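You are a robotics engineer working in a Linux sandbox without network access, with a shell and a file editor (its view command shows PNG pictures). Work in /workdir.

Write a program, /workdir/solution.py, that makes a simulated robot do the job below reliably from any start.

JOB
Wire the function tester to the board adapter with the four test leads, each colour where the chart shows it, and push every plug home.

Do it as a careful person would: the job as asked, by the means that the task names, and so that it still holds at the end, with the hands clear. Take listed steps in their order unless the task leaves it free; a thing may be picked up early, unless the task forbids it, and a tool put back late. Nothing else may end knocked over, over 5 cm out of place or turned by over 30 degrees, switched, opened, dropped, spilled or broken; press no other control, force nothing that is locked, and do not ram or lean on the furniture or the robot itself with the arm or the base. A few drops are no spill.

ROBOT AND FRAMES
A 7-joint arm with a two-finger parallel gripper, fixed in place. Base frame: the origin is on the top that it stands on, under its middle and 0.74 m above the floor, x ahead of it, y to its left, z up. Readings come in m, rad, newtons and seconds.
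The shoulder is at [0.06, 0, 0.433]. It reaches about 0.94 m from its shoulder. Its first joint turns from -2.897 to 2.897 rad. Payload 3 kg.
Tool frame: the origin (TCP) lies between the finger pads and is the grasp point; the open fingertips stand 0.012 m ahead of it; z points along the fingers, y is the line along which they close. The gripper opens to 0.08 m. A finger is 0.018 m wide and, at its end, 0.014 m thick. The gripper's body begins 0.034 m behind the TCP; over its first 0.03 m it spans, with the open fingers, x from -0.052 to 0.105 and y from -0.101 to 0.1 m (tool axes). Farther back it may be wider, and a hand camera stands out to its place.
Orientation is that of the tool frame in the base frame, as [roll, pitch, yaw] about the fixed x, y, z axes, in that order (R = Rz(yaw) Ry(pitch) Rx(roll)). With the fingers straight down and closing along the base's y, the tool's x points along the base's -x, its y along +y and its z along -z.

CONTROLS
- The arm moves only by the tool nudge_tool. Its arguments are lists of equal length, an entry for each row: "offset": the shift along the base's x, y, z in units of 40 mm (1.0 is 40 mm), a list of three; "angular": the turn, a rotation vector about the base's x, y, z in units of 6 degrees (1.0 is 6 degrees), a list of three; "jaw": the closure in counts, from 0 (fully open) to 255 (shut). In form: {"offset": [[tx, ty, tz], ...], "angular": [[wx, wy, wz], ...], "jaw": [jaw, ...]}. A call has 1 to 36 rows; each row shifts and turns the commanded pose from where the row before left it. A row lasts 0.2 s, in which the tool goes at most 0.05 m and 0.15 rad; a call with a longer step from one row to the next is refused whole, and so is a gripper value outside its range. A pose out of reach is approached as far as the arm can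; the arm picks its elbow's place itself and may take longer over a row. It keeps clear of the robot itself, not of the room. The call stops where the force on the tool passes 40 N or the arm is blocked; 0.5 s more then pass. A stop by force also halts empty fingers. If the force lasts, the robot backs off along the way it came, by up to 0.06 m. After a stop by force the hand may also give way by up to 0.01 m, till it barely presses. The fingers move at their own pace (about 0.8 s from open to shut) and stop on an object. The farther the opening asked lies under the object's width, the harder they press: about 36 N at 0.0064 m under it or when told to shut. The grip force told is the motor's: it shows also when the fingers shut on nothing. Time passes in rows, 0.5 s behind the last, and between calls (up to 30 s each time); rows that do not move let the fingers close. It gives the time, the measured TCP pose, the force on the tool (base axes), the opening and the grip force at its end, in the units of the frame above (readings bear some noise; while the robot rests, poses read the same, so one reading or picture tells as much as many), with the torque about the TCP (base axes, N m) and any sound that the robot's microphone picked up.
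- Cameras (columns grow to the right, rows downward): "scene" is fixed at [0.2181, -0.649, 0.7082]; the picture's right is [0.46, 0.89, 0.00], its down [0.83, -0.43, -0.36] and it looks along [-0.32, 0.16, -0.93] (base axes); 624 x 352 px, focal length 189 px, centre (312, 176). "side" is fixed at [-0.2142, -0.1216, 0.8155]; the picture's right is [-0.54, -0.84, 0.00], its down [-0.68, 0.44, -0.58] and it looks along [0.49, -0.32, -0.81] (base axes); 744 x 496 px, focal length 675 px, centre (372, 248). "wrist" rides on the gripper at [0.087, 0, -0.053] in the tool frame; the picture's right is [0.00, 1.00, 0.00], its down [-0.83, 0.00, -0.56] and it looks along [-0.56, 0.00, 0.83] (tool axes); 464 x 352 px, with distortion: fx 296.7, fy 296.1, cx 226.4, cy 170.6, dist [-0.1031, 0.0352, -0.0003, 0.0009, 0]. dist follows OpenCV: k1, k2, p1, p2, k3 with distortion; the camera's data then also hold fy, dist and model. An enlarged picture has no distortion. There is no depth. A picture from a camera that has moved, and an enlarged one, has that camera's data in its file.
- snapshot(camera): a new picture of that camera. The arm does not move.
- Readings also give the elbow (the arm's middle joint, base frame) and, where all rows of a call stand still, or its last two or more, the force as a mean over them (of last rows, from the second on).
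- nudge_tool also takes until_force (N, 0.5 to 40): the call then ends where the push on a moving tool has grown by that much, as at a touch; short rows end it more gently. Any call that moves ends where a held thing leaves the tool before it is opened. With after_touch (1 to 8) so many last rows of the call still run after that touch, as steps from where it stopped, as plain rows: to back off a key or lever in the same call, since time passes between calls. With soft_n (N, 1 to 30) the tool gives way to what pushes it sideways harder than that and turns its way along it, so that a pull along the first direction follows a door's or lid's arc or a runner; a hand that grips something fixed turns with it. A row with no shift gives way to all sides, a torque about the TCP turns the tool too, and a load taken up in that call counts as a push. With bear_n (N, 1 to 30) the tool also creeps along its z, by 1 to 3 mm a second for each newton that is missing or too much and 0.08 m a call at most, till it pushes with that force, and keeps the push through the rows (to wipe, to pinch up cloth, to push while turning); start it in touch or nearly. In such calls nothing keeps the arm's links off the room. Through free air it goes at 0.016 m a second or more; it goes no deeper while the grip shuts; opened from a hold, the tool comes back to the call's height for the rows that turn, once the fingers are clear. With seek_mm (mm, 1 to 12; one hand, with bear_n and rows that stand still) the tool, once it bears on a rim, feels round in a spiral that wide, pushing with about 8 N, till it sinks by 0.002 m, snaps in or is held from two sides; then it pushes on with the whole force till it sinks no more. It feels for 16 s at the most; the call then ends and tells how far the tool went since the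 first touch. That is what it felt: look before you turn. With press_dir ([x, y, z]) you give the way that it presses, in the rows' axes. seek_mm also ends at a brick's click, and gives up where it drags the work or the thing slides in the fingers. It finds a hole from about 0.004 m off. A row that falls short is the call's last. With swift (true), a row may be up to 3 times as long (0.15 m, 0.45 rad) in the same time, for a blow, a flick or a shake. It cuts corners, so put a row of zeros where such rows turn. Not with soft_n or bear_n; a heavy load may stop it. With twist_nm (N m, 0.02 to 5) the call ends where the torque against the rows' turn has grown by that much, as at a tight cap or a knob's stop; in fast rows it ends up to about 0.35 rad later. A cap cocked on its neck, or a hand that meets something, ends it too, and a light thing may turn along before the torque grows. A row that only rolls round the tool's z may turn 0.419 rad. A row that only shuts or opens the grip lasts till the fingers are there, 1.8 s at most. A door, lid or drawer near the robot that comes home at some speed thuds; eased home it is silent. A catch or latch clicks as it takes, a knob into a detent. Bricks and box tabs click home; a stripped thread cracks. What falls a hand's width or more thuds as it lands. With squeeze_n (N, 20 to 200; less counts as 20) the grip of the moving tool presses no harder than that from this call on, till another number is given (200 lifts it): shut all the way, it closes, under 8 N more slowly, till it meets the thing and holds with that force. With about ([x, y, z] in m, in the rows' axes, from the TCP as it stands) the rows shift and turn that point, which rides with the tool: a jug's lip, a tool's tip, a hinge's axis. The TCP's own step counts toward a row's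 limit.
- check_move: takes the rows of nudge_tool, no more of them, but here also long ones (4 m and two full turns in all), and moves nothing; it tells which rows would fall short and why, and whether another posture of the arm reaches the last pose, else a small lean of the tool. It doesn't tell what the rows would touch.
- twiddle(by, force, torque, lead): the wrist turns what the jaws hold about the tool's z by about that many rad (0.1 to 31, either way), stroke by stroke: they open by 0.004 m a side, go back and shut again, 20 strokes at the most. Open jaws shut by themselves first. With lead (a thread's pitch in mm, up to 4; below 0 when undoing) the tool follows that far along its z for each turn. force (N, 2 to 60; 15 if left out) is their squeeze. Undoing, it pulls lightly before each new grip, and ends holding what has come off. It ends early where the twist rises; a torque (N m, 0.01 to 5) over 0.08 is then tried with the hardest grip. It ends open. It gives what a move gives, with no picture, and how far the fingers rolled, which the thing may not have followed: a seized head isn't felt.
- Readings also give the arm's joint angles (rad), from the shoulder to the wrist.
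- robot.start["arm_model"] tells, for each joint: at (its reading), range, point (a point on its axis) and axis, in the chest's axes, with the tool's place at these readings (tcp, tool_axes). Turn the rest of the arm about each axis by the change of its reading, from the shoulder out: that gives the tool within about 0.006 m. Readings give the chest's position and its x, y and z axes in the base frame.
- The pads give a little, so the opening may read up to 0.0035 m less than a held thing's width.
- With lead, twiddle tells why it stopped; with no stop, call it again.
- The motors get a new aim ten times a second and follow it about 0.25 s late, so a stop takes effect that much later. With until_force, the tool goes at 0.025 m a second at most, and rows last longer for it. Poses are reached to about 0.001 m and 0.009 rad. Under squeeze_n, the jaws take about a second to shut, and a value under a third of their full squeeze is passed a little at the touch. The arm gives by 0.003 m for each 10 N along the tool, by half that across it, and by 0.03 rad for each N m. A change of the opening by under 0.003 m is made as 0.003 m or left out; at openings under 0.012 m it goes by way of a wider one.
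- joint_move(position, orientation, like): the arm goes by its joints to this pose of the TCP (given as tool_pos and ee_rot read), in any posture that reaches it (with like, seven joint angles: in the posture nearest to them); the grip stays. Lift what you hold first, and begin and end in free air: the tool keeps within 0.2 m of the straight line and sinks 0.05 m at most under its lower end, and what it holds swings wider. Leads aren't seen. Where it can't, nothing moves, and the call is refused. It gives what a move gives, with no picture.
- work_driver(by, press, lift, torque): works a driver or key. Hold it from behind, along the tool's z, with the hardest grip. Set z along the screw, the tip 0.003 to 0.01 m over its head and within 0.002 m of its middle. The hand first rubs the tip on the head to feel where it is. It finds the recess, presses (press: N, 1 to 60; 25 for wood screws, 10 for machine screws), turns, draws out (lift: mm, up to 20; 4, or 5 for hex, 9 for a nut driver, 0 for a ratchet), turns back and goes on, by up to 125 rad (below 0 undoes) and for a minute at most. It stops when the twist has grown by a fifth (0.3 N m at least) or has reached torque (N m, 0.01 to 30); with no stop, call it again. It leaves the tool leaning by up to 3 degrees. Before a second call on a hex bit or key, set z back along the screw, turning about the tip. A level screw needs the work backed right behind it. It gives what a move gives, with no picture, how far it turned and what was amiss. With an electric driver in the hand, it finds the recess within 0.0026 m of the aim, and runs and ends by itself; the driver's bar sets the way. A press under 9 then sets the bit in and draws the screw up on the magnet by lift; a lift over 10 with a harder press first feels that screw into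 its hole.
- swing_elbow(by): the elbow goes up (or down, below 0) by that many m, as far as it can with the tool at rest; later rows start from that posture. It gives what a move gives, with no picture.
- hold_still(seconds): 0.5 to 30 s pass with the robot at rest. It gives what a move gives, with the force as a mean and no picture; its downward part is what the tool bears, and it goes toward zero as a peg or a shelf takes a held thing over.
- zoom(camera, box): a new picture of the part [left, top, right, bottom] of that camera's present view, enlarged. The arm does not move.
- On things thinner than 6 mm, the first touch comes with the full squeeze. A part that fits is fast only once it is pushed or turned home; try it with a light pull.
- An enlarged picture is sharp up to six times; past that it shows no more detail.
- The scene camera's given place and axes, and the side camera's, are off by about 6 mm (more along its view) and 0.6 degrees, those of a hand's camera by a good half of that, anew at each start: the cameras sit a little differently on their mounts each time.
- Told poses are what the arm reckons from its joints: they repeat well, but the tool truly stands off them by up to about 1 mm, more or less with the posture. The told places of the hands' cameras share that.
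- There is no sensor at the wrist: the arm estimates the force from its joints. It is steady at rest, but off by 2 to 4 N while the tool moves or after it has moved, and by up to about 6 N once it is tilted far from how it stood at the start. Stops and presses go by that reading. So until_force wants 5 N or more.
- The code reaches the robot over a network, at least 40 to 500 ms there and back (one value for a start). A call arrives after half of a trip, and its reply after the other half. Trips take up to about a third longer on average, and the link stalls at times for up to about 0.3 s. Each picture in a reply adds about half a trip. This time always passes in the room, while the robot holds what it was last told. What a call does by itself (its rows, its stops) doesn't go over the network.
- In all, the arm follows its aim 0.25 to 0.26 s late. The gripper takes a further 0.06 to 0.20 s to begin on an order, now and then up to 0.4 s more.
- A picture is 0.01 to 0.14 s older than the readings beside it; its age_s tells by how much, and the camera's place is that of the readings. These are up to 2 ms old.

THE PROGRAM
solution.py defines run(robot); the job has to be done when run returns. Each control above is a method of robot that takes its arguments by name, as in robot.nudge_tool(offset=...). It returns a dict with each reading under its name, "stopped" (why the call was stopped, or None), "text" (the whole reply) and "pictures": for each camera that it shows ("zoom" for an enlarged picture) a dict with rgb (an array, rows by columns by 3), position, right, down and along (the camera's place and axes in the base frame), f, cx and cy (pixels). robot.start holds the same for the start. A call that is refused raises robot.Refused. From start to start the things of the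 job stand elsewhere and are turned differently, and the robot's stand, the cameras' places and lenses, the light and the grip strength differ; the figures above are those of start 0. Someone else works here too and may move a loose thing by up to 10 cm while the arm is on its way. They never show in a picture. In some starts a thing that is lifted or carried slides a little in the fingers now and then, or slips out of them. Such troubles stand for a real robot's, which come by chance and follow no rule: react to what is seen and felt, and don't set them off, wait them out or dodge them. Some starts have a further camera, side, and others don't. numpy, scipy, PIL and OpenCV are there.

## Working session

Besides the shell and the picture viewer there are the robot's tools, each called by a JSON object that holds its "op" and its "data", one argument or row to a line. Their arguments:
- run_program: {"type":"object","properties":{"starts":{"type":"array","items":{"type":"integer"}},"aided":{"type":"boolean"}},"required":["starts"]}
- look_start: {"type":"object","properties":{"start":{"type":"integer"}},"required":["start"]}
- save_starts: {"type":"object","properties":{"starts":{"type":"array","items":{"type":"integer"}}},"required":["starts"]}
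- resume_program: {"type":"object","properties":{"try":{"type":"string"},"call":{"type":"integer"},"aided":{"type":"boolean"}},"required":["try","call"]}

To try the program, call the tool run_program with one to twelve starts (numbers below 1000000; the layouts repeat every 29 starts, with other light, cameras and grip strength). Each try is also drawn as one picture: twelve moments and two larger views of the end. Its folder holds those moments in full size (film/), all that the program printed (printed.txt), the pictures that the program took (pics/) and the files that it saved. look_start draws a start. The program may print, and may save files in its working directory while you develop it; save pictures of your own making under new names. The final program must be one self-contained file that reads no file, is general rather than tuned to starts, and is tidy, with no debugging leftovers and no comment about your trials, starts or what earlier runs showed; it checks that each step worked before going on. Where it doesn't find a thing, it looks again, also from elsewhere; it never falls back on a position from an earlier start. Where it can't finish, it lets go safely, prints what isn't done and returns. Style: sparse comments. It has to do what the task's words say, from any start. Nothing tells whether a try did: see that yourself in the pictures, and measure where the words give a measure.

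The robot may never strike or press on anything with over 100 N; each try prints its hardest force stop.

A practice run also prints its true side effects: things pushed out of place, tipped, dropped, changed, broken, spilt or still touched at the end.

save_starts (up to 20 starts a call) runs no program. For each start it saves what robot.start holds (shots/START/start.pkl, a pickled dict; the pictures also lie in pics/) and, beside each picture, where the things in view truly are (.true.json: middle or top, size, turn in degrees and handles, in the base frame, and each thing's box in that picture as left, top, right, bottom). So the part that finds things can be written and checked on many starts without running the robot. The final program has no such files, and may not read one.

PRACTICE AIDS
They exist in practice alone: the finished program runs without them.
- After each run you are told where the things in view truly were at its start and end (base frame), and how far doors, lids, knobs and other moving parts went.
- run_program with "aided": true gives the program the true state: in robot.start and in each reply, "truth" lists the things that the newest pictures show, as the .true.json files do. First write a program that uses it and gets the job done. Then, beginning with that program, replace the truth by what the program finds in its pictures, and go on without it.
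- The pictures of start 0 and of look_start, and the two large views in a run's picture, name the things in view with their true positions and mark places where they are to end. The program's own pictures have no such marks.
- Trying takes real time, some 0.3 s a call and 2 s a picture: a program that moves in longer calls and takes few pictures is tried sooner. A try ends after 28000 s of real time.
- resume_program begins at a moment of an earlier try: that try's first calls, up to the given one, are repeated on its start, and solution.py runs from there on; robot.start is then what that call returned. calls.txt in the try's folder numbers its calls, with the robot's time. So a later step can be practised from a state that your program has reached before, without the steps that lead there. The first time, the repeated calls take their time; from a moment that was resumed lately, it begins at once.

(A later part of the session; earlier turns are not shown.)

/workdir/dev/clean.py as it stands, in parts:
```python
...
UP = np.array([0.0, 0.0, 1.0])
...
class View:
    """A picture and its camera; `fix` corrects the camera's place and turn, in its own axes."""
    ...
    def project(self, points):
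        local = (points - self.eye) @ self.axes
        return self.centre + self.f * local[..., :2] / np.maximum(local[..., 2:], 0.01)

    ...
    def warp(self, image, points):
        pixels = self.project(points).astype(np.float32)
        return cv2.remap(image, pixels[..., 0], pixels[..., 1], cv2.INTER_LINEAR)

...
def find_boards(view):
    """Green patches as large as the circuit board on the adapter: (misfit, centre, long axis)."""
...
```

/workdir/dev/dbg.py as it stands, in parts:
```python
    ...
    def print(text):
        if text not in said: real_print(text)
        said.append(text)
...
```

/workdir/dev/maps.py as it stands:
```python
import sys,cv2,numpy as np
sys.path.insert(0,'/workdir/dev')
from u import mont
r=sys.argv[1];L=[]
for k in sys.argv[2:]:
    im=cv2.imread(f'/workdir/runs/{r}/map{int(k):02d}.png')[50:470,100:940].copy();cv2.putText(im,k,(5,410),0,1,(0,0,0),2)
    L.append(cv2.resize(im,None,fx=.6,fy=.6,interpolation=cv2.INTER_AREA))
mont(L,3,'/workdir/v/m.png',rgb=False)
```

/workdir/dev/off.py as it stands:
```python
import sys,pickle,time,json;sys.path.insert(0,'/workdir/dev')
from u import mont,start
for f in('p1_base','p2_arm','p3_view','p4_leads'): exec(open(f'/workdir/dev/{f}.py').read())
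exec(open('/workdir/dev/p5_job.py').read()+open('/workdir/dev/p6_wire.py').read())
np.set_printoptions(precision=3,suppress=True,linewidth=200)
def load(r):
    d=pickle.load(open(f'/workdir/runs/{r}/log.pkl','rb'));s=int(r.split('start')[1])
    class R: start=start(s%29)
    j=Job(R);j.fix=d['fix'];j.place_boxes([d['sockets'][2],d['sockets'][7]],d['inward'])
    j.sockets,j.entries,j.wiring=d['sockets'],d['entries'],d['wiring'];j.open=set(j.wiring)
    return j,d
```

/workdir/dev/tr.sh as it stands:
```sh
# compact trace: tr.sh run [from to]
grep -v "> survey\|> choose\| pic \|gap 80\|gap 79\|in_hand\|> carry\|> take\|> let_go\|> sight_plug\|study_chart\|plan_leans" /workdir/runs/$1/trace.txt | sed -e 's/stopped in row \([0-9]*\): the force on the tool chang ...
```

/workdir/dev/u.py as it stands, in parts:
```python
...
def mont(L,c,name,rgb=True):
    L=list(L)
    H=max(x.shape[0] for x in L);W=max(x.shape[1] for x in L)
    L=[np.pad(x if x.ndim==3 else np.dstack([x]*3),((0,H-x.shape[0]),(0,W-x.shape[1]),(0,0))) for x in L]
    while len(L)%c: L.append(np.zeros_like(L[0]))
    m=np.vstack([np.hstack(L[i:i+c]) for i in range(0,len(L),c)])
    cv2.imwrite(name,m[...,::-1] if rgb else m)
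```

{"op": "run_program", "data": {
  "starts": [3,4,5,7,8,9,10,11]
}}

```text
start 3: the program ran to its end; ended at 954 s after 539 calls; force stops 0; side effects: none; picture: runs/017_start3/film.png
truly, at the start (base frame, m): red test lead middle [0.281, -0.622, 0.004]; red test plug middle [0.283, -0.465, 0.007], turned -19.0 degrees; red test plug middle [0.379, -0.517, 0.007], turned -23.0 degrees; black test lead middle [0.087, -0.419, 0.004]; black test plug middle [0.144, -0.28, 0.007], turned -44.0 degrees; black test plug middle [0.224, -0.356, 0.007], turned -44.0 degrees; yellow test lead middle [0.386, -0.679, 0.004]; yellow test plug middle [0.445, -0.541, 0.007], turned -44.0 degrees; yellow test plug middle [0.524, -0.618, 0.007], turned -45.0 degrees; blue test lead middle [0.169, -0.448, 0.003]; blue test plug middle [0.207, -0.303, 0.007], turned -36.0 degrees; blue test plug middle [0.296, -0.367, 0.007], turned -36.0 degrees
truly, at the end (base frame, m): red test lead middle [0.248, -0.372, 0.017]; red test plug middle [0.222, -0.181, 0.036], turned -45.0 degrees; red test plug middle [0.441, -0.4, 0.036], turned -46.0 degrees; black test lead middle [0.298, -0.406, 0.016]; black test plug middle [0.251, -0.209, 0.036], turned -45.0 degrees; black test plug middle [0.498, -0.456, 0.036], turned -45.0 degrees; yellow test lead middle [0.282, -0.404, 0.017]; yellow test plug middle [0.413, -0.372, 0.036], turned -45.0 degrees; yellow test plug middle [0.307, -0.266, 0.036], turned -45.0 degrees; blue test lead middle [0.344, -0.477, 0.014]; blue test plug middle [0.336, -0.294, 0.036], turned -45.0 degrees; blue test plug middle [0.526, -0.485, 0.036], turned -45.0 degrees; wiring chart middle [0.556, -0.173, 0.133], turned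 -45.0 degrees
Done: all plugs are home.
END open set() time 953.2 calls 539 setbacks 1 drags 4

start 4: the program ran to its end; ended at 769 s after 458 calls; force stops 0; side effects: none; picture: runs/017_start4/film.png
truly, at the start (base frame, m): red test lead middle [0.213, -0.578, 0.003]; red test plug middle [0.2, -0.423, 0.007], turned -12.0 degrees; red test plug middle [0.298, -0.463, 0.007], turned -16.0 degrees; black test lead middle [0.023, -0.329, 0.003]; black test plug middle [0.08, -0.19, 0.007], turned -44.0 degrees; black test plug middle [0.16, -0.266, 0.007], turned -44.0 degrees; yellow test lead middle [0.276, -0.658, 0.004]; yellow test plug middle [0.343, -0.523, 0.007], turned -46.0 degrees; yellow test plug middle [0.409, -0.598, 0.007], turned -45.0 degrees; blue test lead middle [0.232, -0.428, 0.003]; blue test plug middle [0.275, -0.284, 0.007], turned -38.0 degrees; blue test plug middle [0.362, -0.352, 0.007], turned -38.0 degrees
truly, at the end (base frame, m): red test lead middle [0.262, -0.38, 0.016]; red test plug middle [0.222, -0.181, 0.036], turned -45.0 degrees; red test plug middle [0.442, -0.4, 0.036], turned -45.0 degrees; black test lead middle [0.296, -0.399, 0.022]; black test plug middle [0.498, -0.456, 0.036], turned -45.0 degrees; black test plug middle [0.251, -0.209, 0.036], turned -45.0 degrees; yellow test lead middle [0.278, -0.427, 0.015]; yellow test plug middle [0.307, -0.266, 0.036], turned -45.0 degrees; yellow test plug middle [0.413, -0.372, 0.036], turned -45.0 degrees; blue test lead middle [0.341, -0.473, 0.014]; blue test plug middle [0.336, -0.294, 0.036], turned -45.0 degrees; blue test plug middle [0.526, -0.485, 0.036], turned -45.0 degrees; wiring chart middle [0.544, -0.17,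 0.133], turned -44.0 degrees
Done: all plugs are home.
END open set() time 768.0 calls 458 setbacks 1 drags 1

start 5: the program ran to its end; ended at 2245 s after 1283 calls; force stops 3, the hardest at 52 N; side effects: none; picture: runs/017_start5/film.png
truly, at the start (base frame, m): red test lead middle [0.124, -0.488, 0.003]; red test plug middle [0.228, -0.379, 0.007], turned -65.0 degrees; red test plug middle [0.274, -0.479, 0.007], turned -65.0 degrees; black test lead middle [0.057, -0.334, 0.003]; black test plug middle [0.079, -0.185, 0.007], turned -30.0 degrees; black test plug middle [0.175, -0.24, 0.007], turned -30.0 degrees; yellow test lead middle [0.251, -0.572, 0.003]; yellow test plug middle [0.37, -0.466, 0.007], turned -83.0 degrees; yellow test plug middle [0.384, -0.575, 0.007], turned -83.0 degrees; blue test lead middle [0.183, -0.394, 0.003]; blue test plug middle [0.224, -0.249, 0.007], turned -37.0 degrees; blue test plug middle [0.312, -0.316, 0.007], turned -37.0 degrees; wiring chart middle [0.506, -0.137, 0.133], turned -46.0 degrees
truly, at the end (base frame, m): red test lead middle [0.25, -0.373, 0.014]; red test plug middle [0.223, -0.181, 0.036], turned -44.0 degrees; red test plug middle [0.442, -0.4, 0.036], turned -45.0 degrees; black test lead middle [0.306, -0.427, 0.011]; black test plug middle [0.244, -0.218, 0.007], turned -17.0 degrees; black test plug middle [0.498, -0.456, 0.036], turned -45.0 degrees; yellow test lead middle [0.307, -0.436, 0.015]; yellow test plug middle [0.307, -0.266, 0.036], turned -45.0 degrees; yellow test plug middle [0.413, -0.372, 0.036], turned -45.0 degrees; blue test lead middle [0.347, -0.476, 0.014]; blue test plug middle [0.336, -0.294, 0.036], turned -45.0 degrees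; blue test plug middle [0.526, -0.485, 0.036], turned -45.0 degrees; wiring chart middle [0.506, -0.137, 0.133], turned -46.0 degrees
Trying again: the cable was not drawn all the way.
Trying again: the pin did not find the socket.
Trying again: the plug has slid too far in the fingers.
Trying again: the fingers did not close on the plug alone.
Traceback (most recent call last):
  File "solution.py", line 1376, in g
    r = f(self, *a, **k)
  File "solution.py", line 1310, in wire
    raise GiveUp("no more headway was made")
<run_path>.GiveUp: no more headway was made

Stopping: no more headway was made.
Done: all plugs are home.
END open set() time 2244.9 calls 1283 setbacks 11 drags 10

start 7: the program ran to its end; ended at 1998 s after 1329 calls; force stops 0; side effects: none; picture: runs/017_start7/film.png
truly, at the start (base frame, m): red test lead middle [0.195, -0.558, 0.004]; red test plug middle [0.217, -0.41, 0.007], turned -28.0 degrees; red test plug middle [0.313, -0.464, 0.007], turned -30.0 degrees; black test lead middle [0.054, -0.392, 0.003]; black test plug middle [0.064, -0.242, 0.007], turned -25.0 degrees; black test plug middle [0.163, -0.288, 0.007], turned -25.0 degrees; yellow test lead middle [0.358, -0.701, 0.003]; yellow test plug middle [0.419, -0.564, 0.007], turned -45.0 degrees; yellow test plug middle [0.496, -0.642, 0.007], turned -45.0 degrees; blue test lead middle [0.206, -0.486, 0.003]; blue test plug middle [0.225, -0.337, 0.007], turned -29.0 degrees; blue test plug middle [0.322, -0.39, 0.007], turned -29.0 degrees
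truly, at the end (base frame, m): red test lead middle [0.269, -0.345, 0.019]; red test plug middle [0.222, -0.181, 0.036], turned -45.0 degrees; red test plug middle [0.442, -0.4, 0.036], turned -45.0 degrees; black test lead middle [0.359, -0.653, 0.002]; black test plug middle [0.272, -0.758, -0.15], turned 84.0 degrees; black test plug middle [0.498, -0.457, 0.036], turned -44.0 degrees; yellow test lead middle [0.271, -0.421, 0.013]; yellow test plug middle [0.307, -0.266, 0.036], turned -45.0 degrees; yellow test plug middle [0.413, -0.372, 0.036], turned -45.0 degrees; blue test lead middle [0.34, -0.475, 0.016]; blue test plug middle [0.336, -0.294, 0.036], turned -45.0 degrees; blue test plug middle [0.526, -0.485, 0.036], turned -45.0 degrees; wiring chart middle [0.538, -0.155, 0.133], turned -45.0 degrees
Trying again: the pin did not find the socket.
Trying again: no plug can be taken or drawn free.
Trying again: the cable was not drawn all the way.
Traceback (most recent call last):
  File "solution.py", line 1376, in g
    r = f(self, *a, **k)
  File "solution.py", line 1310, in wire
    raise GiveUp("no more headway was made")
<run_path>.GiveUp: no more headway was made

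Stopping: no more headway was made.
Not done: black in 0V.
END open {1} time 1998.1 calls 1329 setbacks 24 drags 6

start 8: the program ran to its end; ended at 1097 s after 666 calls; force stops 0; side effects: none; picture: runs/017_start8/film.png
truly, at the start (base frame, m): red test lead middle [0.244, -0.332, 0.003]; red test plug middle [0.104, -0.387, 0.007], turned 90.0 degrees; red test plug middle [0.104, -0.277, 0.007], turned 90.0 degrees; black test lead middle [0.292, -0.681, 0.003]; black test plug middle [0.144, -0.711, 0.007], turned 80.0 degrees; black test plug middle [0.164, -0.603, 0.007], turned 80.0 degrees; yellow test lead middle [0.355, -0.16, 0.003]; yellow test plug middle [0.211, -0.202, 0.007], turned 85.0 degrees; yellow test plug middle [0.22, -0.093, 0.007], turned 85.0 degrees; blue test lead middle [0.248, -0.488, 0.003]; blue test plug middle [0.104, -0.533, 0.007], turned 86.0 degrees; blue test plug middle [0.112, -0.423, 0.007], turned 86.0 degrees
truly, at the end (base frame, m): red test lead middle [0.181, -0.444, 0.016]; red test plug middle [0.07, -0.615, 0.036], turned 90.0 degrees; red test plug middle [0.07, -0.305, 0.036], turned 89.0 degrees; black test lead middle [0.176, -0.405, 0.018]; black test plug middle [0.07, -0.575, 0.036], turned 90.0 degrees; black test plug middle [0.071, -0.225, 0.036], turned 89.0 degrees; yellow test lead middle [0.206, -0.414, 0.018]; yellow test plug middle [0.07, -0.345, 0.036], turned 89.0 degrees; yellow test plug middle [0.07, -0.495, 0.036], turned 90.0 degrees; blue test lead middle [0.195, -0.328, 0.017]; blue test plug middle [0.07, -0.455, 0.036], turned 90.0 degrees; blue test plug middle [0.071, -0.185, 0.036], turned 89.0 degrees; wiring chart middle [-0.165, -0.398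, 0.133], turned 92.0 degrees
Trying again: the pin did not find the socket.
Trying again: the plug was not reached.
Not done: blue in E.
END open set() time 1096.8 calls 666 setbacks 3 drags 6

start 9: the program ran to its end; ended at 700 s after 453 calls; force stops 0; side effects: none; picture: runs/017_start9/film.png
truly, at the start (base frame, m): red test lead middle [0.26, -0.293, 0.003]; red test plug middle [0.142, -0.384, 0.007], turned 107.0 degrees; red test plug middle [0.109, -0.279, 0.007], turned 105.0 degrees; black test lead middle [0.258, -0.685, 0.003]; black test plug middle [0.131, -0.765, 0.007], turned 101.0 degrees; black test plug middle [0.11, -0.657, 0.007], turned 101.0 degrees; yellow test lead middle [0.301, -0.249, 0.004]; yellow test plug middle [0.167, -0.319, 0.007], turned 95.0 degrees; yellow test plug middle [0.157, -0.209, 0.007], turned 96.0 degrees; blue test lead middle [0.29, -0.463, 0.003]; blue test plug middle [0.184, -0.569, 0.007], turned 114.0 degrees; blue test plug middle [0.14, -0.468, 0.007], turned 114.0 degrees
truly, at the end (base frame, m): red test lead middle [0.177, -0.437, 0.018]; red test plug middle [0.071, -0.615, 0.036], turned 90.0 degrees; red test plug middle [0.071, -0.305, 0.036], turned 90.0 degrees; black test lead middle [0.177, -0.399, 0.024]; black test plug middle [0.071, -0.575, 0.036], turned 90.0 degrees; black test plug middle [0.071, -0.225, 0.036], turned 90.0 degrees; yellow test lead middle [0.206, -0.435, 0.017]; yellow test plug middle [0.071, -0.495, 0.036], turned 90.0 degrees; yellow test plug middle [0.071, -0.345, 0.036], turned 90.0 degrees; blue test lead middle [0.175, -0.352, 0.021]; blue test plug middle [0.071, -0.185, 0.036], turned 89.0 degrees; blue test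 plug middle [0.071, -0.455, 0.036], turned 90.0 degrees; wiring chart middle [-0.166, -0.402, 0.133], turned 90.0 degrees
Done: all plugs are home.
END open set() time 700.0 calls 453 setbacks 1 drags 0

start 10: the program ran to its end; ended at 692 s after 498 calls; force stops 6, the hardest at 49 N; side effects: none; picture: runs/017_start10/film.png
truly, at the start (base frame, m): red test lead middle [0.151, -0.521, 0.003]; red test plug middle [0.237, -0.397, 0.007], turned -57.0 degrees; red test plug middle [0.297, -0.49, 0.007], turned -60.0 degrees; black test lead middle [0.087, -0.307, 0.003]; black test plug middle [0.107, -0.157, 0.007], turned -29.0 degrees; black test plug middle [0.203, -0.21, 0.007], turned -29.0 degrees; yellow test lead middle [0.325, -0.657, 0.003]; yellow test plug middle [0.428, -0.548, 0.007], turned -64.0 degrees; yellow test plug middle [0.475, -0.647, 0.007], turned -64.0 degrees; blue test lead middle [0.21, -0.497, 0.004]; blue test plug middle [0.22, -0.347, 0.007], turned -25.0 degrees; blue test plug middle [0.319, -0.394, 0.007], turned -25.0 degrees; wiring chart middle [0.576, -0.194, 0.133], turned -46.0 degrees
truly, at the end (base frame, m): red test lead middle [0.265, -0.381, 0.017]; red test plug middle [0.222, -0.181, 0.036], turned -45.0 degrees; red test plug middle [0.442, -0.4, 0.036], turned -45.0 degrees; black test lead middle [0.296, -0.4, 0.026]; black test plug middle [0.498, -0.457, 0.036], turned -45.0 degrees; black test plug middle [0.251, -0.209, 0.036], turned -45.0 degrees; yellow test lead middle [0.272, -0.423, 0.015]; yellow test plug middle [0.307, -0.266, 0.036], turned -45.0 degrees; yellow test plug middle [0.413, -0.372, 0.036], turned -45.0 degrees; blue test lead middle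 [0.33, -0.447, 0.016]; blue test plug middle [0.336, -0.294, 0.036], turned -45.0 degrees; blue test plug middle [0.526, -0.485, 0.036], turned -45.0 degrees; wiring chart middle [0.538, -0.122, 0.133], turned -42.0 degrees
Done: all plugs are home.
END open set() time 691.7 calls 498 setbacks 1 drags 1

start 11: the program ran to its end; ended at 416 s after 286 calls; force stops 7, the hardest at 40 N; side effects: none; picture: runs/017_start11/film.png
truly, at the start (base frame, m): red test lead middle [0.276, -0.532, 0.003]; red test plug middle [0.348, -0.404, 0.007], turned -65.0 degrees; red test plug middle [0.393, -0.504, 0.007], turned -65.0 degrees; black test lead middle [0.07, -0.448, 0.003]; black test plug middle [0.148, -0.319, 0.007], turned -52.0 degrees; black test plug middle [0.215, -0.407, 0.007], turned -53.0 degrees; yellow test lead middle [0.319, -0.701, 0.003]; yellow test plug middle [0.304, -0.552, 0.007], turned -15.0 degrees; yellow test plug middle [0.41, -0.582, 0.007], turned -16.0 degrees; blue test lead middle [0.18, -0.421, 0.003]; blue test plug middle [0.225, -0.278, 0.007], turned -39.0 degrees; blue test plug middle [0.311, -0.347, 0.007], turned -39.0 degrees; wiring chart middle [0.517, -0.142, 0.133], turned -46.0 degrees
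truly, at the end (base frame, m): red test lead middle [0.276, -0.532, 0.003]; red test plug middle [0.348, -0.404, 0.007], turned -65.0 degrees; red test plug middle [0.393, -0.504, 0.007], turned -65.0 degrees; black test lead middle [0.07, -0.448, 0.003]; black test plug middle [0.148, -0.319, 0.007], turned -52.0 degrees; black test plug middle [0.215, -0.407, 0.007], turned -53.0 degrees; yellow test lead middle [0.319, -0.701, 0.003]; yellow test plug middle [0.304, -0.552, 0.007], turned -15.0 degrees; yellow test plug middle [0.41, -0.582, 0.007], turned -16.0 degrees; blue test lead middle [0.18, -0.421, 0.003]; blue test plug middle [0.225, -0.278, 0.007], turned -39.0 degrees; blue test plug middle [0.311, -0.347, 0.007], turned -39.0 degrees
Traceback (most recent call last):
  File "solution.py", line 1376, in g
    r = f(self, *a, **k)
  File "solution.py", line 1305, in wire
    self.study_chart()
    ~~~~~~~~~~~~~~~~^^
  File "solution.py", line 850, in study_chart
    raise GiveUp("the chart could not be read")
<run_path>.GiveUp: the chart could not be read

Stopping: the chart could not be read.
Not done: no lead is plugged in.
END open set() time 415.6 calls 286 setbacks 2 drags None
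```

```bash
cd /workdir; sh dev/tr.sh 017_start11 | head -12 | cut -c1-250; head -30 runs/017_start11/calls.txt | cut -c1-200; echo; sh dev/tr.sh 017_start10 | grep -B1 "passed its" | cut -c1-200
```

```text
> wire 
Traceback (most recent call last):
 File "solution.py", line 1376, in g
 r = f(self, *a, **k)
 File "solution.py", line 1305, in wire
 raise GiveUp("the chart could not be read")
<run_path>.GiveUp: the chart could not be read

1 2.6 s joint_move
2 3.8 s hold_still
3 3.9 s zoom
4 8.6 s joint_move
5 9.8 s joint_move
6 11.0 s joint_move
7 12.1 s joint_move
8 13.2 s joint_move
9 14.3 s joint_move
10 15.8 s joint_move
11 16.9 s hold_still
12 17.0 s zoom
13 18.5 s joint_move
14 19.6 s joint_move
15 20.6 s joint_move
16 21.8 s joint_move
17 22.9 s joint_move
18 23.9 s joint_move
19 25.0 s joint_move
20 25.9 s joint_move
21 26.8 s joint_move
22 27.7 s joint_move
23 28.6 s joint_move
24 29.7 s joint_move
25 30.8 s joint_move
26 31.8 s joint_move
27 32.8 s joint_move
28 33.7 s joint_move
29 34.8 s joint_move
30 35.8 s joint_move

 #361 t504 [ 52.8 -254. 24.5] F [-0.7 -0.1 0. ] gap 19.9 
 #362 t507 {'uf': 6} [ 52.4 -254.3 12.3] F [-0.4 0.5 -0.8] gap 19.9 stopped in row 12: the force on the tool passed its limit at 40 N (the 
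```

View /workdir/runs/017_start11/film.png

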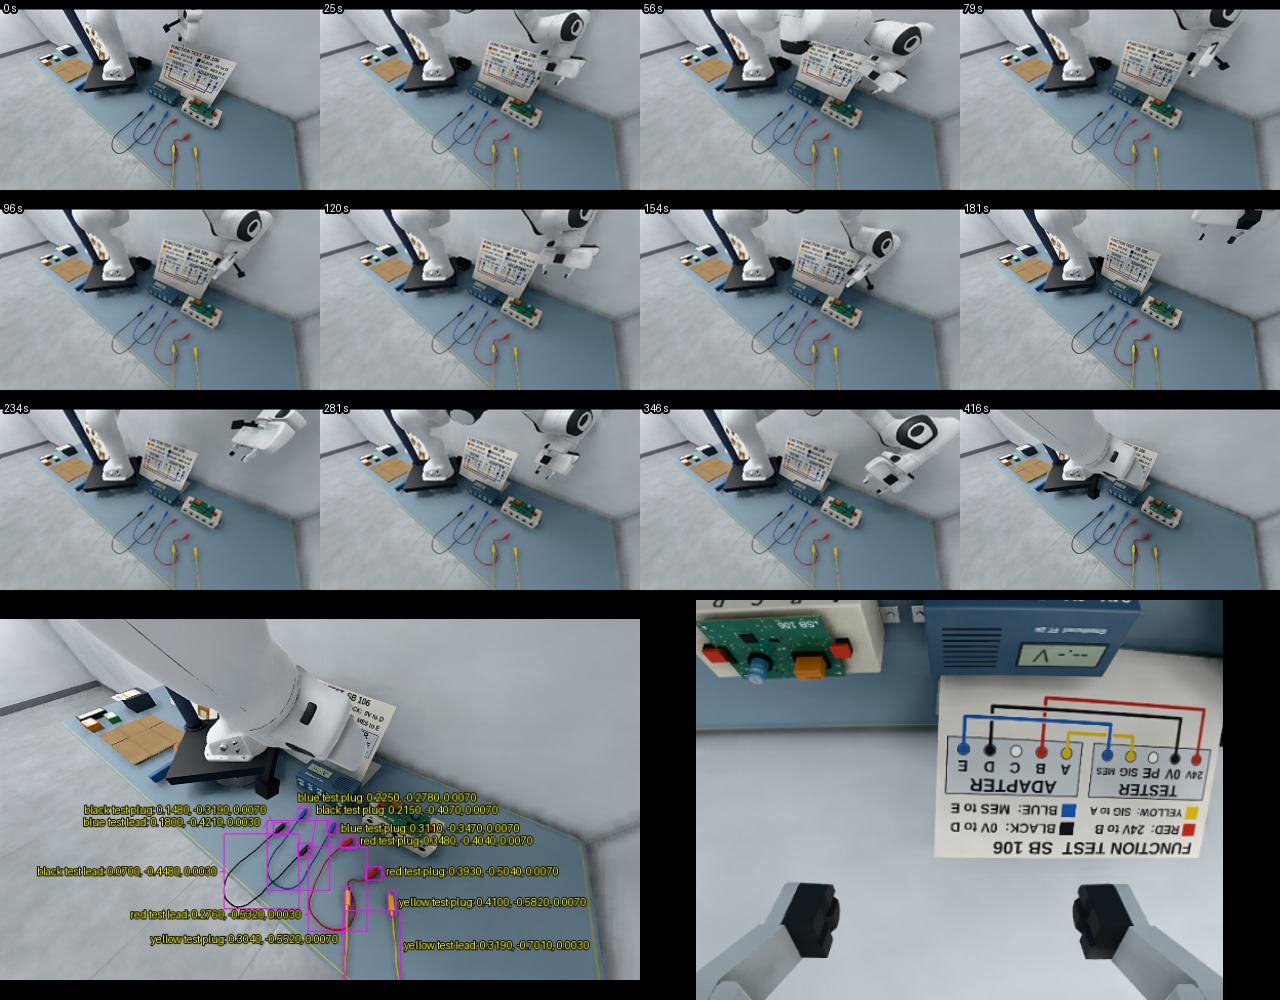

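```bash
cd /workdir/dev; cat > t17.py <<'EOF'
exec(open('/workdir/dev/off.py').read())
import glob
L=[]
for r in sorted(glob.glob('/workdir/runs/01[67]_*')):
    d=pickle.load(open(r+'/log.pkl','rb'));e=d['log'][0];view=View(e['picture']);im=view.rgb.copy()
    B=find_boards(view)
    if B:
        _,centre,axis=min(B,key=lambda b:b[0]);out=[]
        for along in(axis,-axis):
            spots=centre-0.01*UP-np.outer(np.linspace(.18,.34,30),along)
            out.append(np.median(view.warp(view.rgb,spots[None])[0],axis=0))
            for p in view.project(spots): cv2.circle(im,tuple(map(int,p)),1,(255,0,255))
        print(r[-12:],im.shape,out)
    L.append(cv2.resize(im,(400,303)))
mont(L,4,'/workdir/v/m.png')
EOF
python t17.py
```

```text
s/016_start0 (354, 464, 3) [array([ 90., 115., 139.]), array([ 64.5,  85.5, 111.5])]
/016_start17 (354, 464, 3) [array([57. , 75. , 94.5]), array([156.5, 161. , 168.5])]
s/016_start6 (354, 464, 3) [array([ 98. , 116. , 122.5]), array([62. , 76.5, 87. ])]
/017_start10 (354, 464, 3) [array([105., 128., 145.]), array([0., 0., 0.])]
/017_start11 (354, 464, 3) [array([107. , 127.5, 143.5]), array([0., 0., 0.])]
s/017_start3 (354, 464, 3) [array([103., 128., 146.]), array([ 72.5,  96. , 117. ])]
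s/017_start4 (354, 464, 3) [array([ 94., 116., 126.]), array([67.5, 86.5, 99.5])]
s/017_start5 (354, 464, 3) [array([107. , 128. , 140.5]), array([ 77.5,  94. , 110. ])]
s/017_start7 (354, 464, 3) [array([ 94., 115., 134.]), array([ 67. ,  85.5, 107.5])]
s/017_start8 (354, 464, 3) [array([ 79. ,  99.5, 116.5]), array([196. , 204. , 205.5])]
s/017_start9 (354, 464, 3) [array([ 74. ,  99. , 119.5]), array([206.5, 215.5, 219.5])]
```

View /workdir/v/m.png

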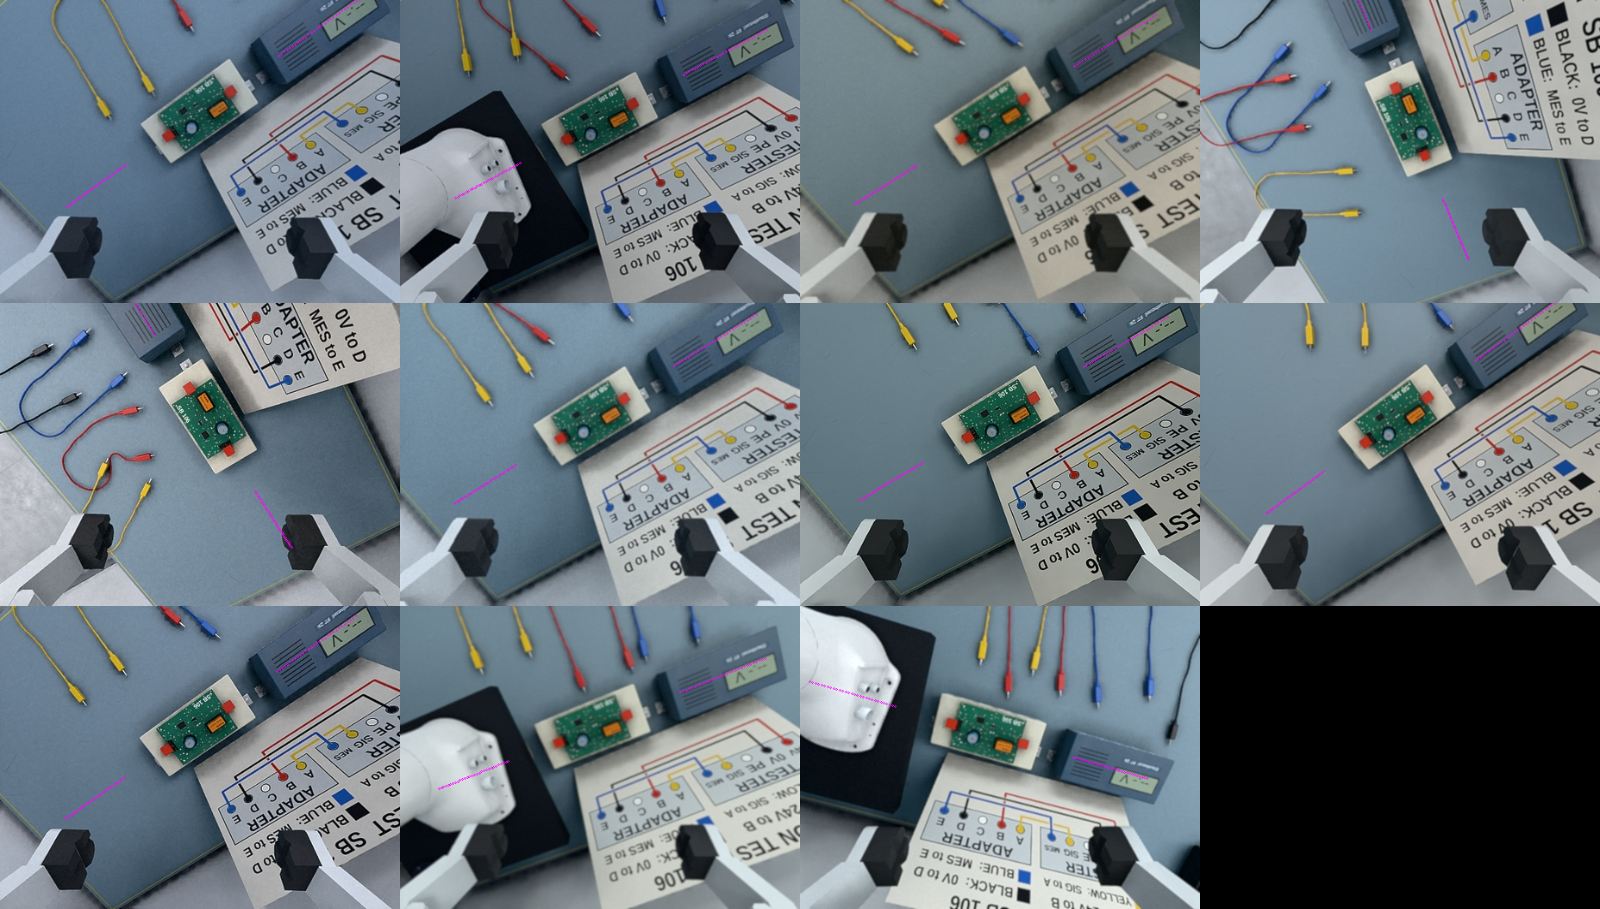

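```bash
cd /workdir; sed -i 's/\\|gap 80\\|gap 79/\\|gap 80.. *$\\|gap 79.. *$/' dev/tr.sh; sh dev/tr.sh 017_start5 | grep -v "^ *#" | grep -v "look_closely\|> wire\|> enter\|sight_plug" | sed 's/,\[[^]]*\])$//; s/,P\[-3[0-9.]*, 0.0, /,h/' | cut -c1-110 | head -90 | paste -sd' ' | sed 's/ MAP/\nMAP/g; s/  */ /g' | cut -c1-600; ls runs/017_start5/map* | wc -l;  python dev/maps.py 017_start5 1 2 3 4 5 6 7 8 9 10 11 12 13 14 15
```

```text
> plan_sockets {0:0.3,1:0,3:0,4:0,5:0,6:0,8:0,9:0} {0: set(), 1: set(), 3: set(), 4: set(), 5: set(), 6: set(), 8: set(), 9: 
MAP 1 > connect (0,(P[256.7, -367.2],0,h22.6],0,-0.03) 
MAP 2 > connect (3,(P[401.1, -465.1],0,h20.3],0,0) 
MAP 3 > connect (6,(P[304.9, -476.5],0,h20.3],0,0) 
MAP 4 > connect (9,(P[330.5, -297.0],0,h20.3],0,0) 
MAP 5 > connect (5,(P[414.0, -584.1],0,h20.3],0,0) 
MAP 6 > drag (P[139.6, -300.5, 13.0],[-0.053, -0.053, 0.0] 
MAP 7 > connect (8,(P[139.3, -266.0],0,h20.3],0,0) 
MAP 8 > drag (P[299.3, -488.4, 13.0],[0.185, -0.077, 0.0] ! the cable was not drawn all the way [-1.705 1.154 0.67 1.747 -1.119 0.681 -3.302] 
MAP 9 > drag (P[289.8, -375.5, 13.0],[0.069, -0.029, 0.0] > review depths {0: 13.4, 3: 12.7} {1, 4} > review depths {6: 13.5, 9: 13.1, 5: 40.7, 8: 13.8} {1, 4, 5} 
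MAP 10 > connect (4,(P[351.9, -287.0],-0.2,h22.6],0,-0.03) 
MAP 11 > drag (P[363.3, -502.2, 13.0],[-0.099, -0.099, 0.0] 
MAP 12 > connect (5,(P[332.2, -667.2],0,h20.3],0,0.04) 
MAP 13 > drag (P[200.9, -460.0, 13.0],[-0.0, -0.1, 0.0] 
MAP 14 > connect (1,(P[169.8, -424.0],0,h20.3],0,0) ! the pin did not find the socket [-1.297 0.546 0.237 2.655 1.286 0.367 -3.164] 
MAP 15 > connect (1,(P[171.2, -422.6],0,h20.3],0,0) ! the pin did not find the socket [-1.257 0.553 0.154 2.635 1.251 0.48 -3.164] 
MAP 16 > drag (P[193.5, -498.2, 13.0],[-0.028, -0.011, 0.0] 
MAP 17 > connect (1,(P[129.4, -438.6],0,h20.3],0,0) ! the pin did not find the socket [-1.309 0.555 0.201 2.639 1.236 0.452 -3.154] 
MAP 18 > connect (1,(P[129.4, -438.6],0,h20.3],0,0) > review depths {0: 13.6, 3: 12.7, 4: 13.3, 1: 0.7} {1} > review depths {6: 13.3, 9: 13.2, 5: 13.1, 8: 14.2} {1} > press (0) > press (3) > press (4) > review depths {0: 13.4, 3: 13.3, 4: 13.5, 1: -0.4} {1} > press (5) > press (6) > press (8) > press (9) > review depths {6: 13.2, 9: 13.1, 5: 13.0, 8: 13.6} {1} 
MAP 19 > drag (P[235.4, -306.0, 13.0],[-0.019, -0.046, 0.0] 
MAP 20 > connect (1,(P[242.9, -237.7],0,h20.3],0,0) ! the plug has slid too far in the fingers [-0.03 0.668 -0.586 2.669 1.881 0.168 -3.201] 
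MAP 21 > connect (1,(P[241.9, -238.0],0,h20.3],0,0) ! the pin did not find the socket [-0.777 0.572 -0.269 2.616 1.422 0.709 -3.234] 
MAP 22 > drag (P[219.2, -314.4, 13.0],[-0.0, -0.03, 0.0] 
MAP 23 > connect (1,(P[228.2, -267.8],0,h20.3],0,0) ! the pin did not find the socket [-1.286 0.555 0.182 2.637 1.243 0.466 -3.161] 
MAP 24 > connect (1,(P[229.6, -266.4],0,h20.3],0,0) ! the pin did not find the socket [-1.304 0.559 0.195 2.635 1.229 0.457 -3.157] 
MAP 25 > drag (P[217.8, -342.8, 13.0],[-0.0, -0.03, 0.0] 
MAP 26 > connect (1,(P[219.9, -295.7],0,h20.3],0,0) > review depths {0: 13.8, 3: 13.5, 4: 13.6, 1: 17.0} {1} > review depths {6: 13.0, 9: 13.3, 5: 13.4, 8: 13.4} {1} > press (0) > press (3) > press (4) > review depths {0: 13.8, 3: 13.5, 4: 13.6, 1: 40.6} {1}
28
```

View /workdir/v/m.png

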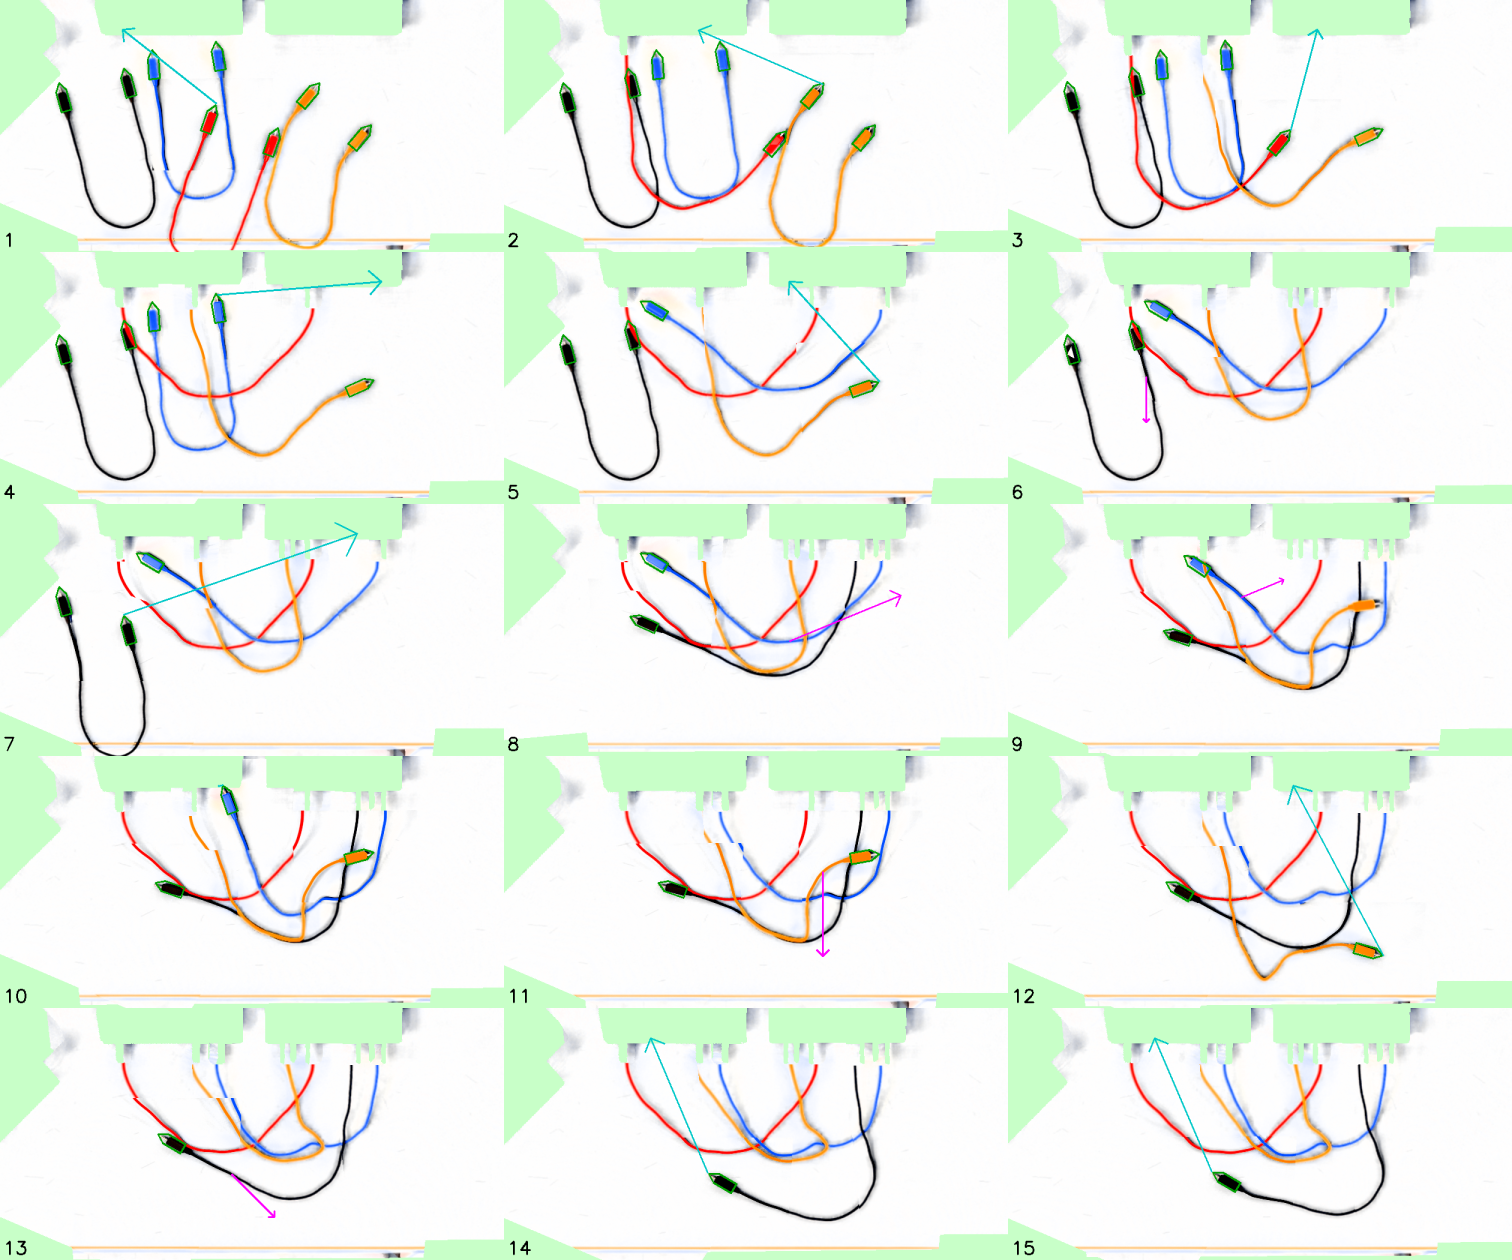

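```bash
cd /workdir; sh dev/tr.sh 017_start5 | sed -n '/MAP 14/,/MAP 15/p' | cut -c1-200;  sh dev/tr.sh 017_start5 | sed -n '/MAP 18/,/> review/p' | tail -12| cut -c1-200; cat dev/t3.py; grep -n "pic " runs/017_start5/trace.txt | tail -22 | tr -s ' ' | paste -sd' '
```

```text
 MAP 14 
> look_closely 
 < look_closely P[169.8, -424.0]
> connect (1,(P[169.8, -424.0],0,P[-32.5, 0.0, 20.3],0,0),[-1.347, 0.593, 0.028, 2.205, -0.032, 0.644, -3.126])
 #524 t879 [ 217.5 -423.5 160. ] F [-0.7 -1.1 2.3] gap 24.0 
 < sight_plug (P[168.6, -426.4],0.891)
 #529 t887 [ 179.5 -461.7 41.7] F [-0.7 0.5 2.9] gap 24.0 
 #530 t889 {'uf': 8} [ 179.8 -462.1 16.6] F [-1.2 -1.2 2.1] gap 24.0 
 #531 t890 [ 179.8 -462.1 16.6] F [-1.2 -1.2 2.2] gap 12.3 
 #532 t892 [ 179.5 -461.8 23.9] F [ 1. -1.6 -0.2] gap 12.3 
 #533 t894 [ 179.4 -461.5 81.1] F [-1.5 -0.6 -0.2] gap 12.3 
 < sight_plug (P[200.0, -261.4, 51.5],0.8957)
 > enter 
 #543 t908 {'uf': 10} [ 223.4 -236.7 47.7] F [-0.4 -0.8 3.4] gap 12.3 
 #544 t909 {'uf': 8} [ 230. -230. 47.8] F [-1.4 -1.7 2.4] gap 12.3 
 #545 t912 {'uf': 7} [ 234.7 -225.4 48.6] F [-0.4 -2. 0.1] gap 12.3 STOP10 
 #546 t913 [ 233. -227.6 48.6] F [ 0.5 -1.1 0.9] gap 12.3 
 #547 t931 {'seek_mm': 5} [ 236.8 -227.4 53.4] F [-8.9 -4.2 1.1] gap 12.3 ['the tool went since the first touch: [0.0019, -0.0019, 0.0048]']
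 #548 t933 [ 227.2 -236.9 52.6] F [ 0.5 -0.5 0.4] gap 12.3 
 ! the pin did not find the socket [-1.297 0.546 0.237 2.655 1.286 0.367 -3.164]
 #549 t934 [ 229.6 -235.2 79.5] F [ 0. -0.4 -0.8] gap 12.3 
 #553 t942 {'uf': 8} [ 179.4 -461.9 18. ] F [ 1. -0.4 0.8] gap 12.3 
 #554 t944 [ 179.5 -461.7 17.9] F [ 1.1 -0.5 0.9] gap 20.3 
 #555 t945 [ 186.3 -482.4 88.8] F [-0.1 -0.4 0.1] gap 20.3 
 MAP 15 
 #696 t1222 [ 145.8 -474.5 23.9] F [-0.6 -1. -1.6] gap 12.5 
 #697 t1224 [ 145.3 -474.4 81.2] F [-1.2 -0.1 -1.2] gap 12.5 
 < sight_plug (P[201.2, -260.5, 47.8],0.8617)
 > enter 
 #709 t1241 {'uf': 10} [ 220.4 -240.6 47.2] F [-2. -0.6 1.7] gap 12.5 
 #710 t1242 {'uf': 8} [ 227.9 -232.7 47.3] F [-1.9 -1.7 0.7] gap 12.5 
 #711 t1246 {'uf': 7} [ 234.6 -225.8 47.2] F [-3.1 -1.2 0.1] gap 12.5 STOP13 
 #712 t1248 {'uf': 19.9} [ 234.8 -225.9 47.7] F [-4. -2.3 -0.6] gap 12.3 STOP10 
 #713 t1252 {'uf': 27.5} [ 234.8 -225.9 48.3] F [-3. -2.2 1.3] gap 12.3 STOP13 
 #714 t1254 [ 235.3 -225.7 47.8] F [-2.3 0. 1.7] gap 20.3 
 #715 t1256 [ 211.7 -248.6 99.4] F [-1. -1.1 -0.8] gap 20.3 
> review 
exec(open('/workdir/dev/off.py').read())
L=[]
for r in sys.argv[1:]:
    j,d=load(r)
    for n,e in enumerate(d['log']):
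        if 'in_hand' not in e['stack']: continue
        colour,guess,spread,hw=e['args'];guess=Pose(*guess)
        view=View(e['picture'],e['fix']);j.picture=lambda *a:view;j.arm.pose=Pose(*e['tool']);j.arm.gap=e['gap']
        t=time.time();pl,m=j.sight_plug(colour,guess,spread,hw);t=time.time()-t
        rel=seen_from(guess,pl);s=f'{r[-7:]} {n:3d} {colour:6s} m{m:.2f} fit tip {rel.p*1000} pitch {np.degrees(np.arcsin(rel.R[2,0])):5.1f}'
        T=[x for x in e['truth'] or [] if x['name']==colour+' test plug']
        if T:
            x=min(T,key=lambda x:np.linalg.norm(x['centre']-guess.p))
            f=lambda P:(np.array(x['centre'])-(P.p-.0295*P.R[:,0]))@guess.R*1000
            s+=f' | true-nominal {f(guess).round(1)} true-fit {f(pl).round(1)} tilt {x["tilt"]} nom {np.degrees(np.arccos(abs(guess.R[2,0]))):.0f} fit {np.degrees(np.arccos(abs(pl.R[2,0]))):.0f}'
        np.set_printoptions(precision=1);print(s)
        im=view.rgb.copy()
        for P,c in((guess,(255,255,255)),(pl,(0,255,0))):
            cv2.drawContours(im,cv2.findContours(view.cover([P.p+PLUG_BODY@P.R.T]),0,1)[0],-1,c,1)
        cv2.drawContours(im,cv2.findContours(view.cover(map(corners,finger_blocks(j.arm.pose,j.arm.gap))),0,1)[0],-1,(255,0,255),1)
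        cv2.putText(im,str(n),(90,20),0,.6,(255,255,0),2)
        L.append(im[:,80:384])
mont(L[:18],6,'/workdir/v/m.png')
324: pic 84 334: pic 85 371: pic 94 381: pic 95 408: pic 100 418: pic 101 461: pic 110 471: pic 111 498: pic 116 508: pic 117 625: pic 130 635: pic 131 653: pic 136 663: pic 137 706: pic 146 716: pic 147 743: pic 152 753: pic 153 796: pic 162 806: pic 163 923: pic 176 934: pic 177
```

```bash
cd /workdir; python dev/t3.py 017_start5 | cut -c1-100
```

```text
_start5  17 red    m0.91 fit tip [-0.83  -0.962  3.517] pitch   6.5
_start5  23 yellow m0.92 fit tip [-0.  -0.8  0.2] pitch  -0.4
_start5  29 red    m0.92 fit tip [-0.2 -0.4  0.2] pitch   0.7
_start5  35 blue   m0.90 fit tip [ 0.4 -0.5  2.1] pitch   3.5
_start5  41 yellow m0.91 fit tip [-0.  -0.8  0.2] pitch  -0.4
_start5  53 black  m0.92 fit tip [ 0.2 -0.3 -2. ] pitch  -4.9
_start5  73 blue   m0.92 fit tip [-0.6 -0.2 -0.6] pitch  -1.1
_start5  85 yellow m0.90 fit tip [-0.8 -0.5 -0.9] pitch  -1.0
_start5  95 black  m0.90 fit tip [-0.9 -0.5 -9.7] pitch -11.6
_start5 101 black  m0.89 fit tip [ -0.2  -0.5 -11.8] pitch -15.4
_start5 111 black  m0.89 fit tip [ -0.5  -0.7 -12. ] pitch -15.4
_start5 117 black  m0.86 fit tip [  2.1  -0.5 -12.3] pitch -15.2
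_start5 131 black  m0.72 fit tip [ -0.7  -1.  -12.4] pitch -15.5
_start5 137 black  m0.88 fit tip [ -1.1  -0.7 -12.4] pitch -15.6
_start5 147 black  m0.89 fit tip [ -1.3  -0.7 -11.9] pitch -15.4
_start5 153 black  m0.86 fit tip [ -0.8  -0.6 -11.8] pitch -15.4
_start5 163 black  m0.87 fit tip [ -0.4  -0.5 -10. ] pitch -14.6
_start5 177 black  m0.88 fit tip [  0.7  -0.5 -11.4] pitch -15.3
```

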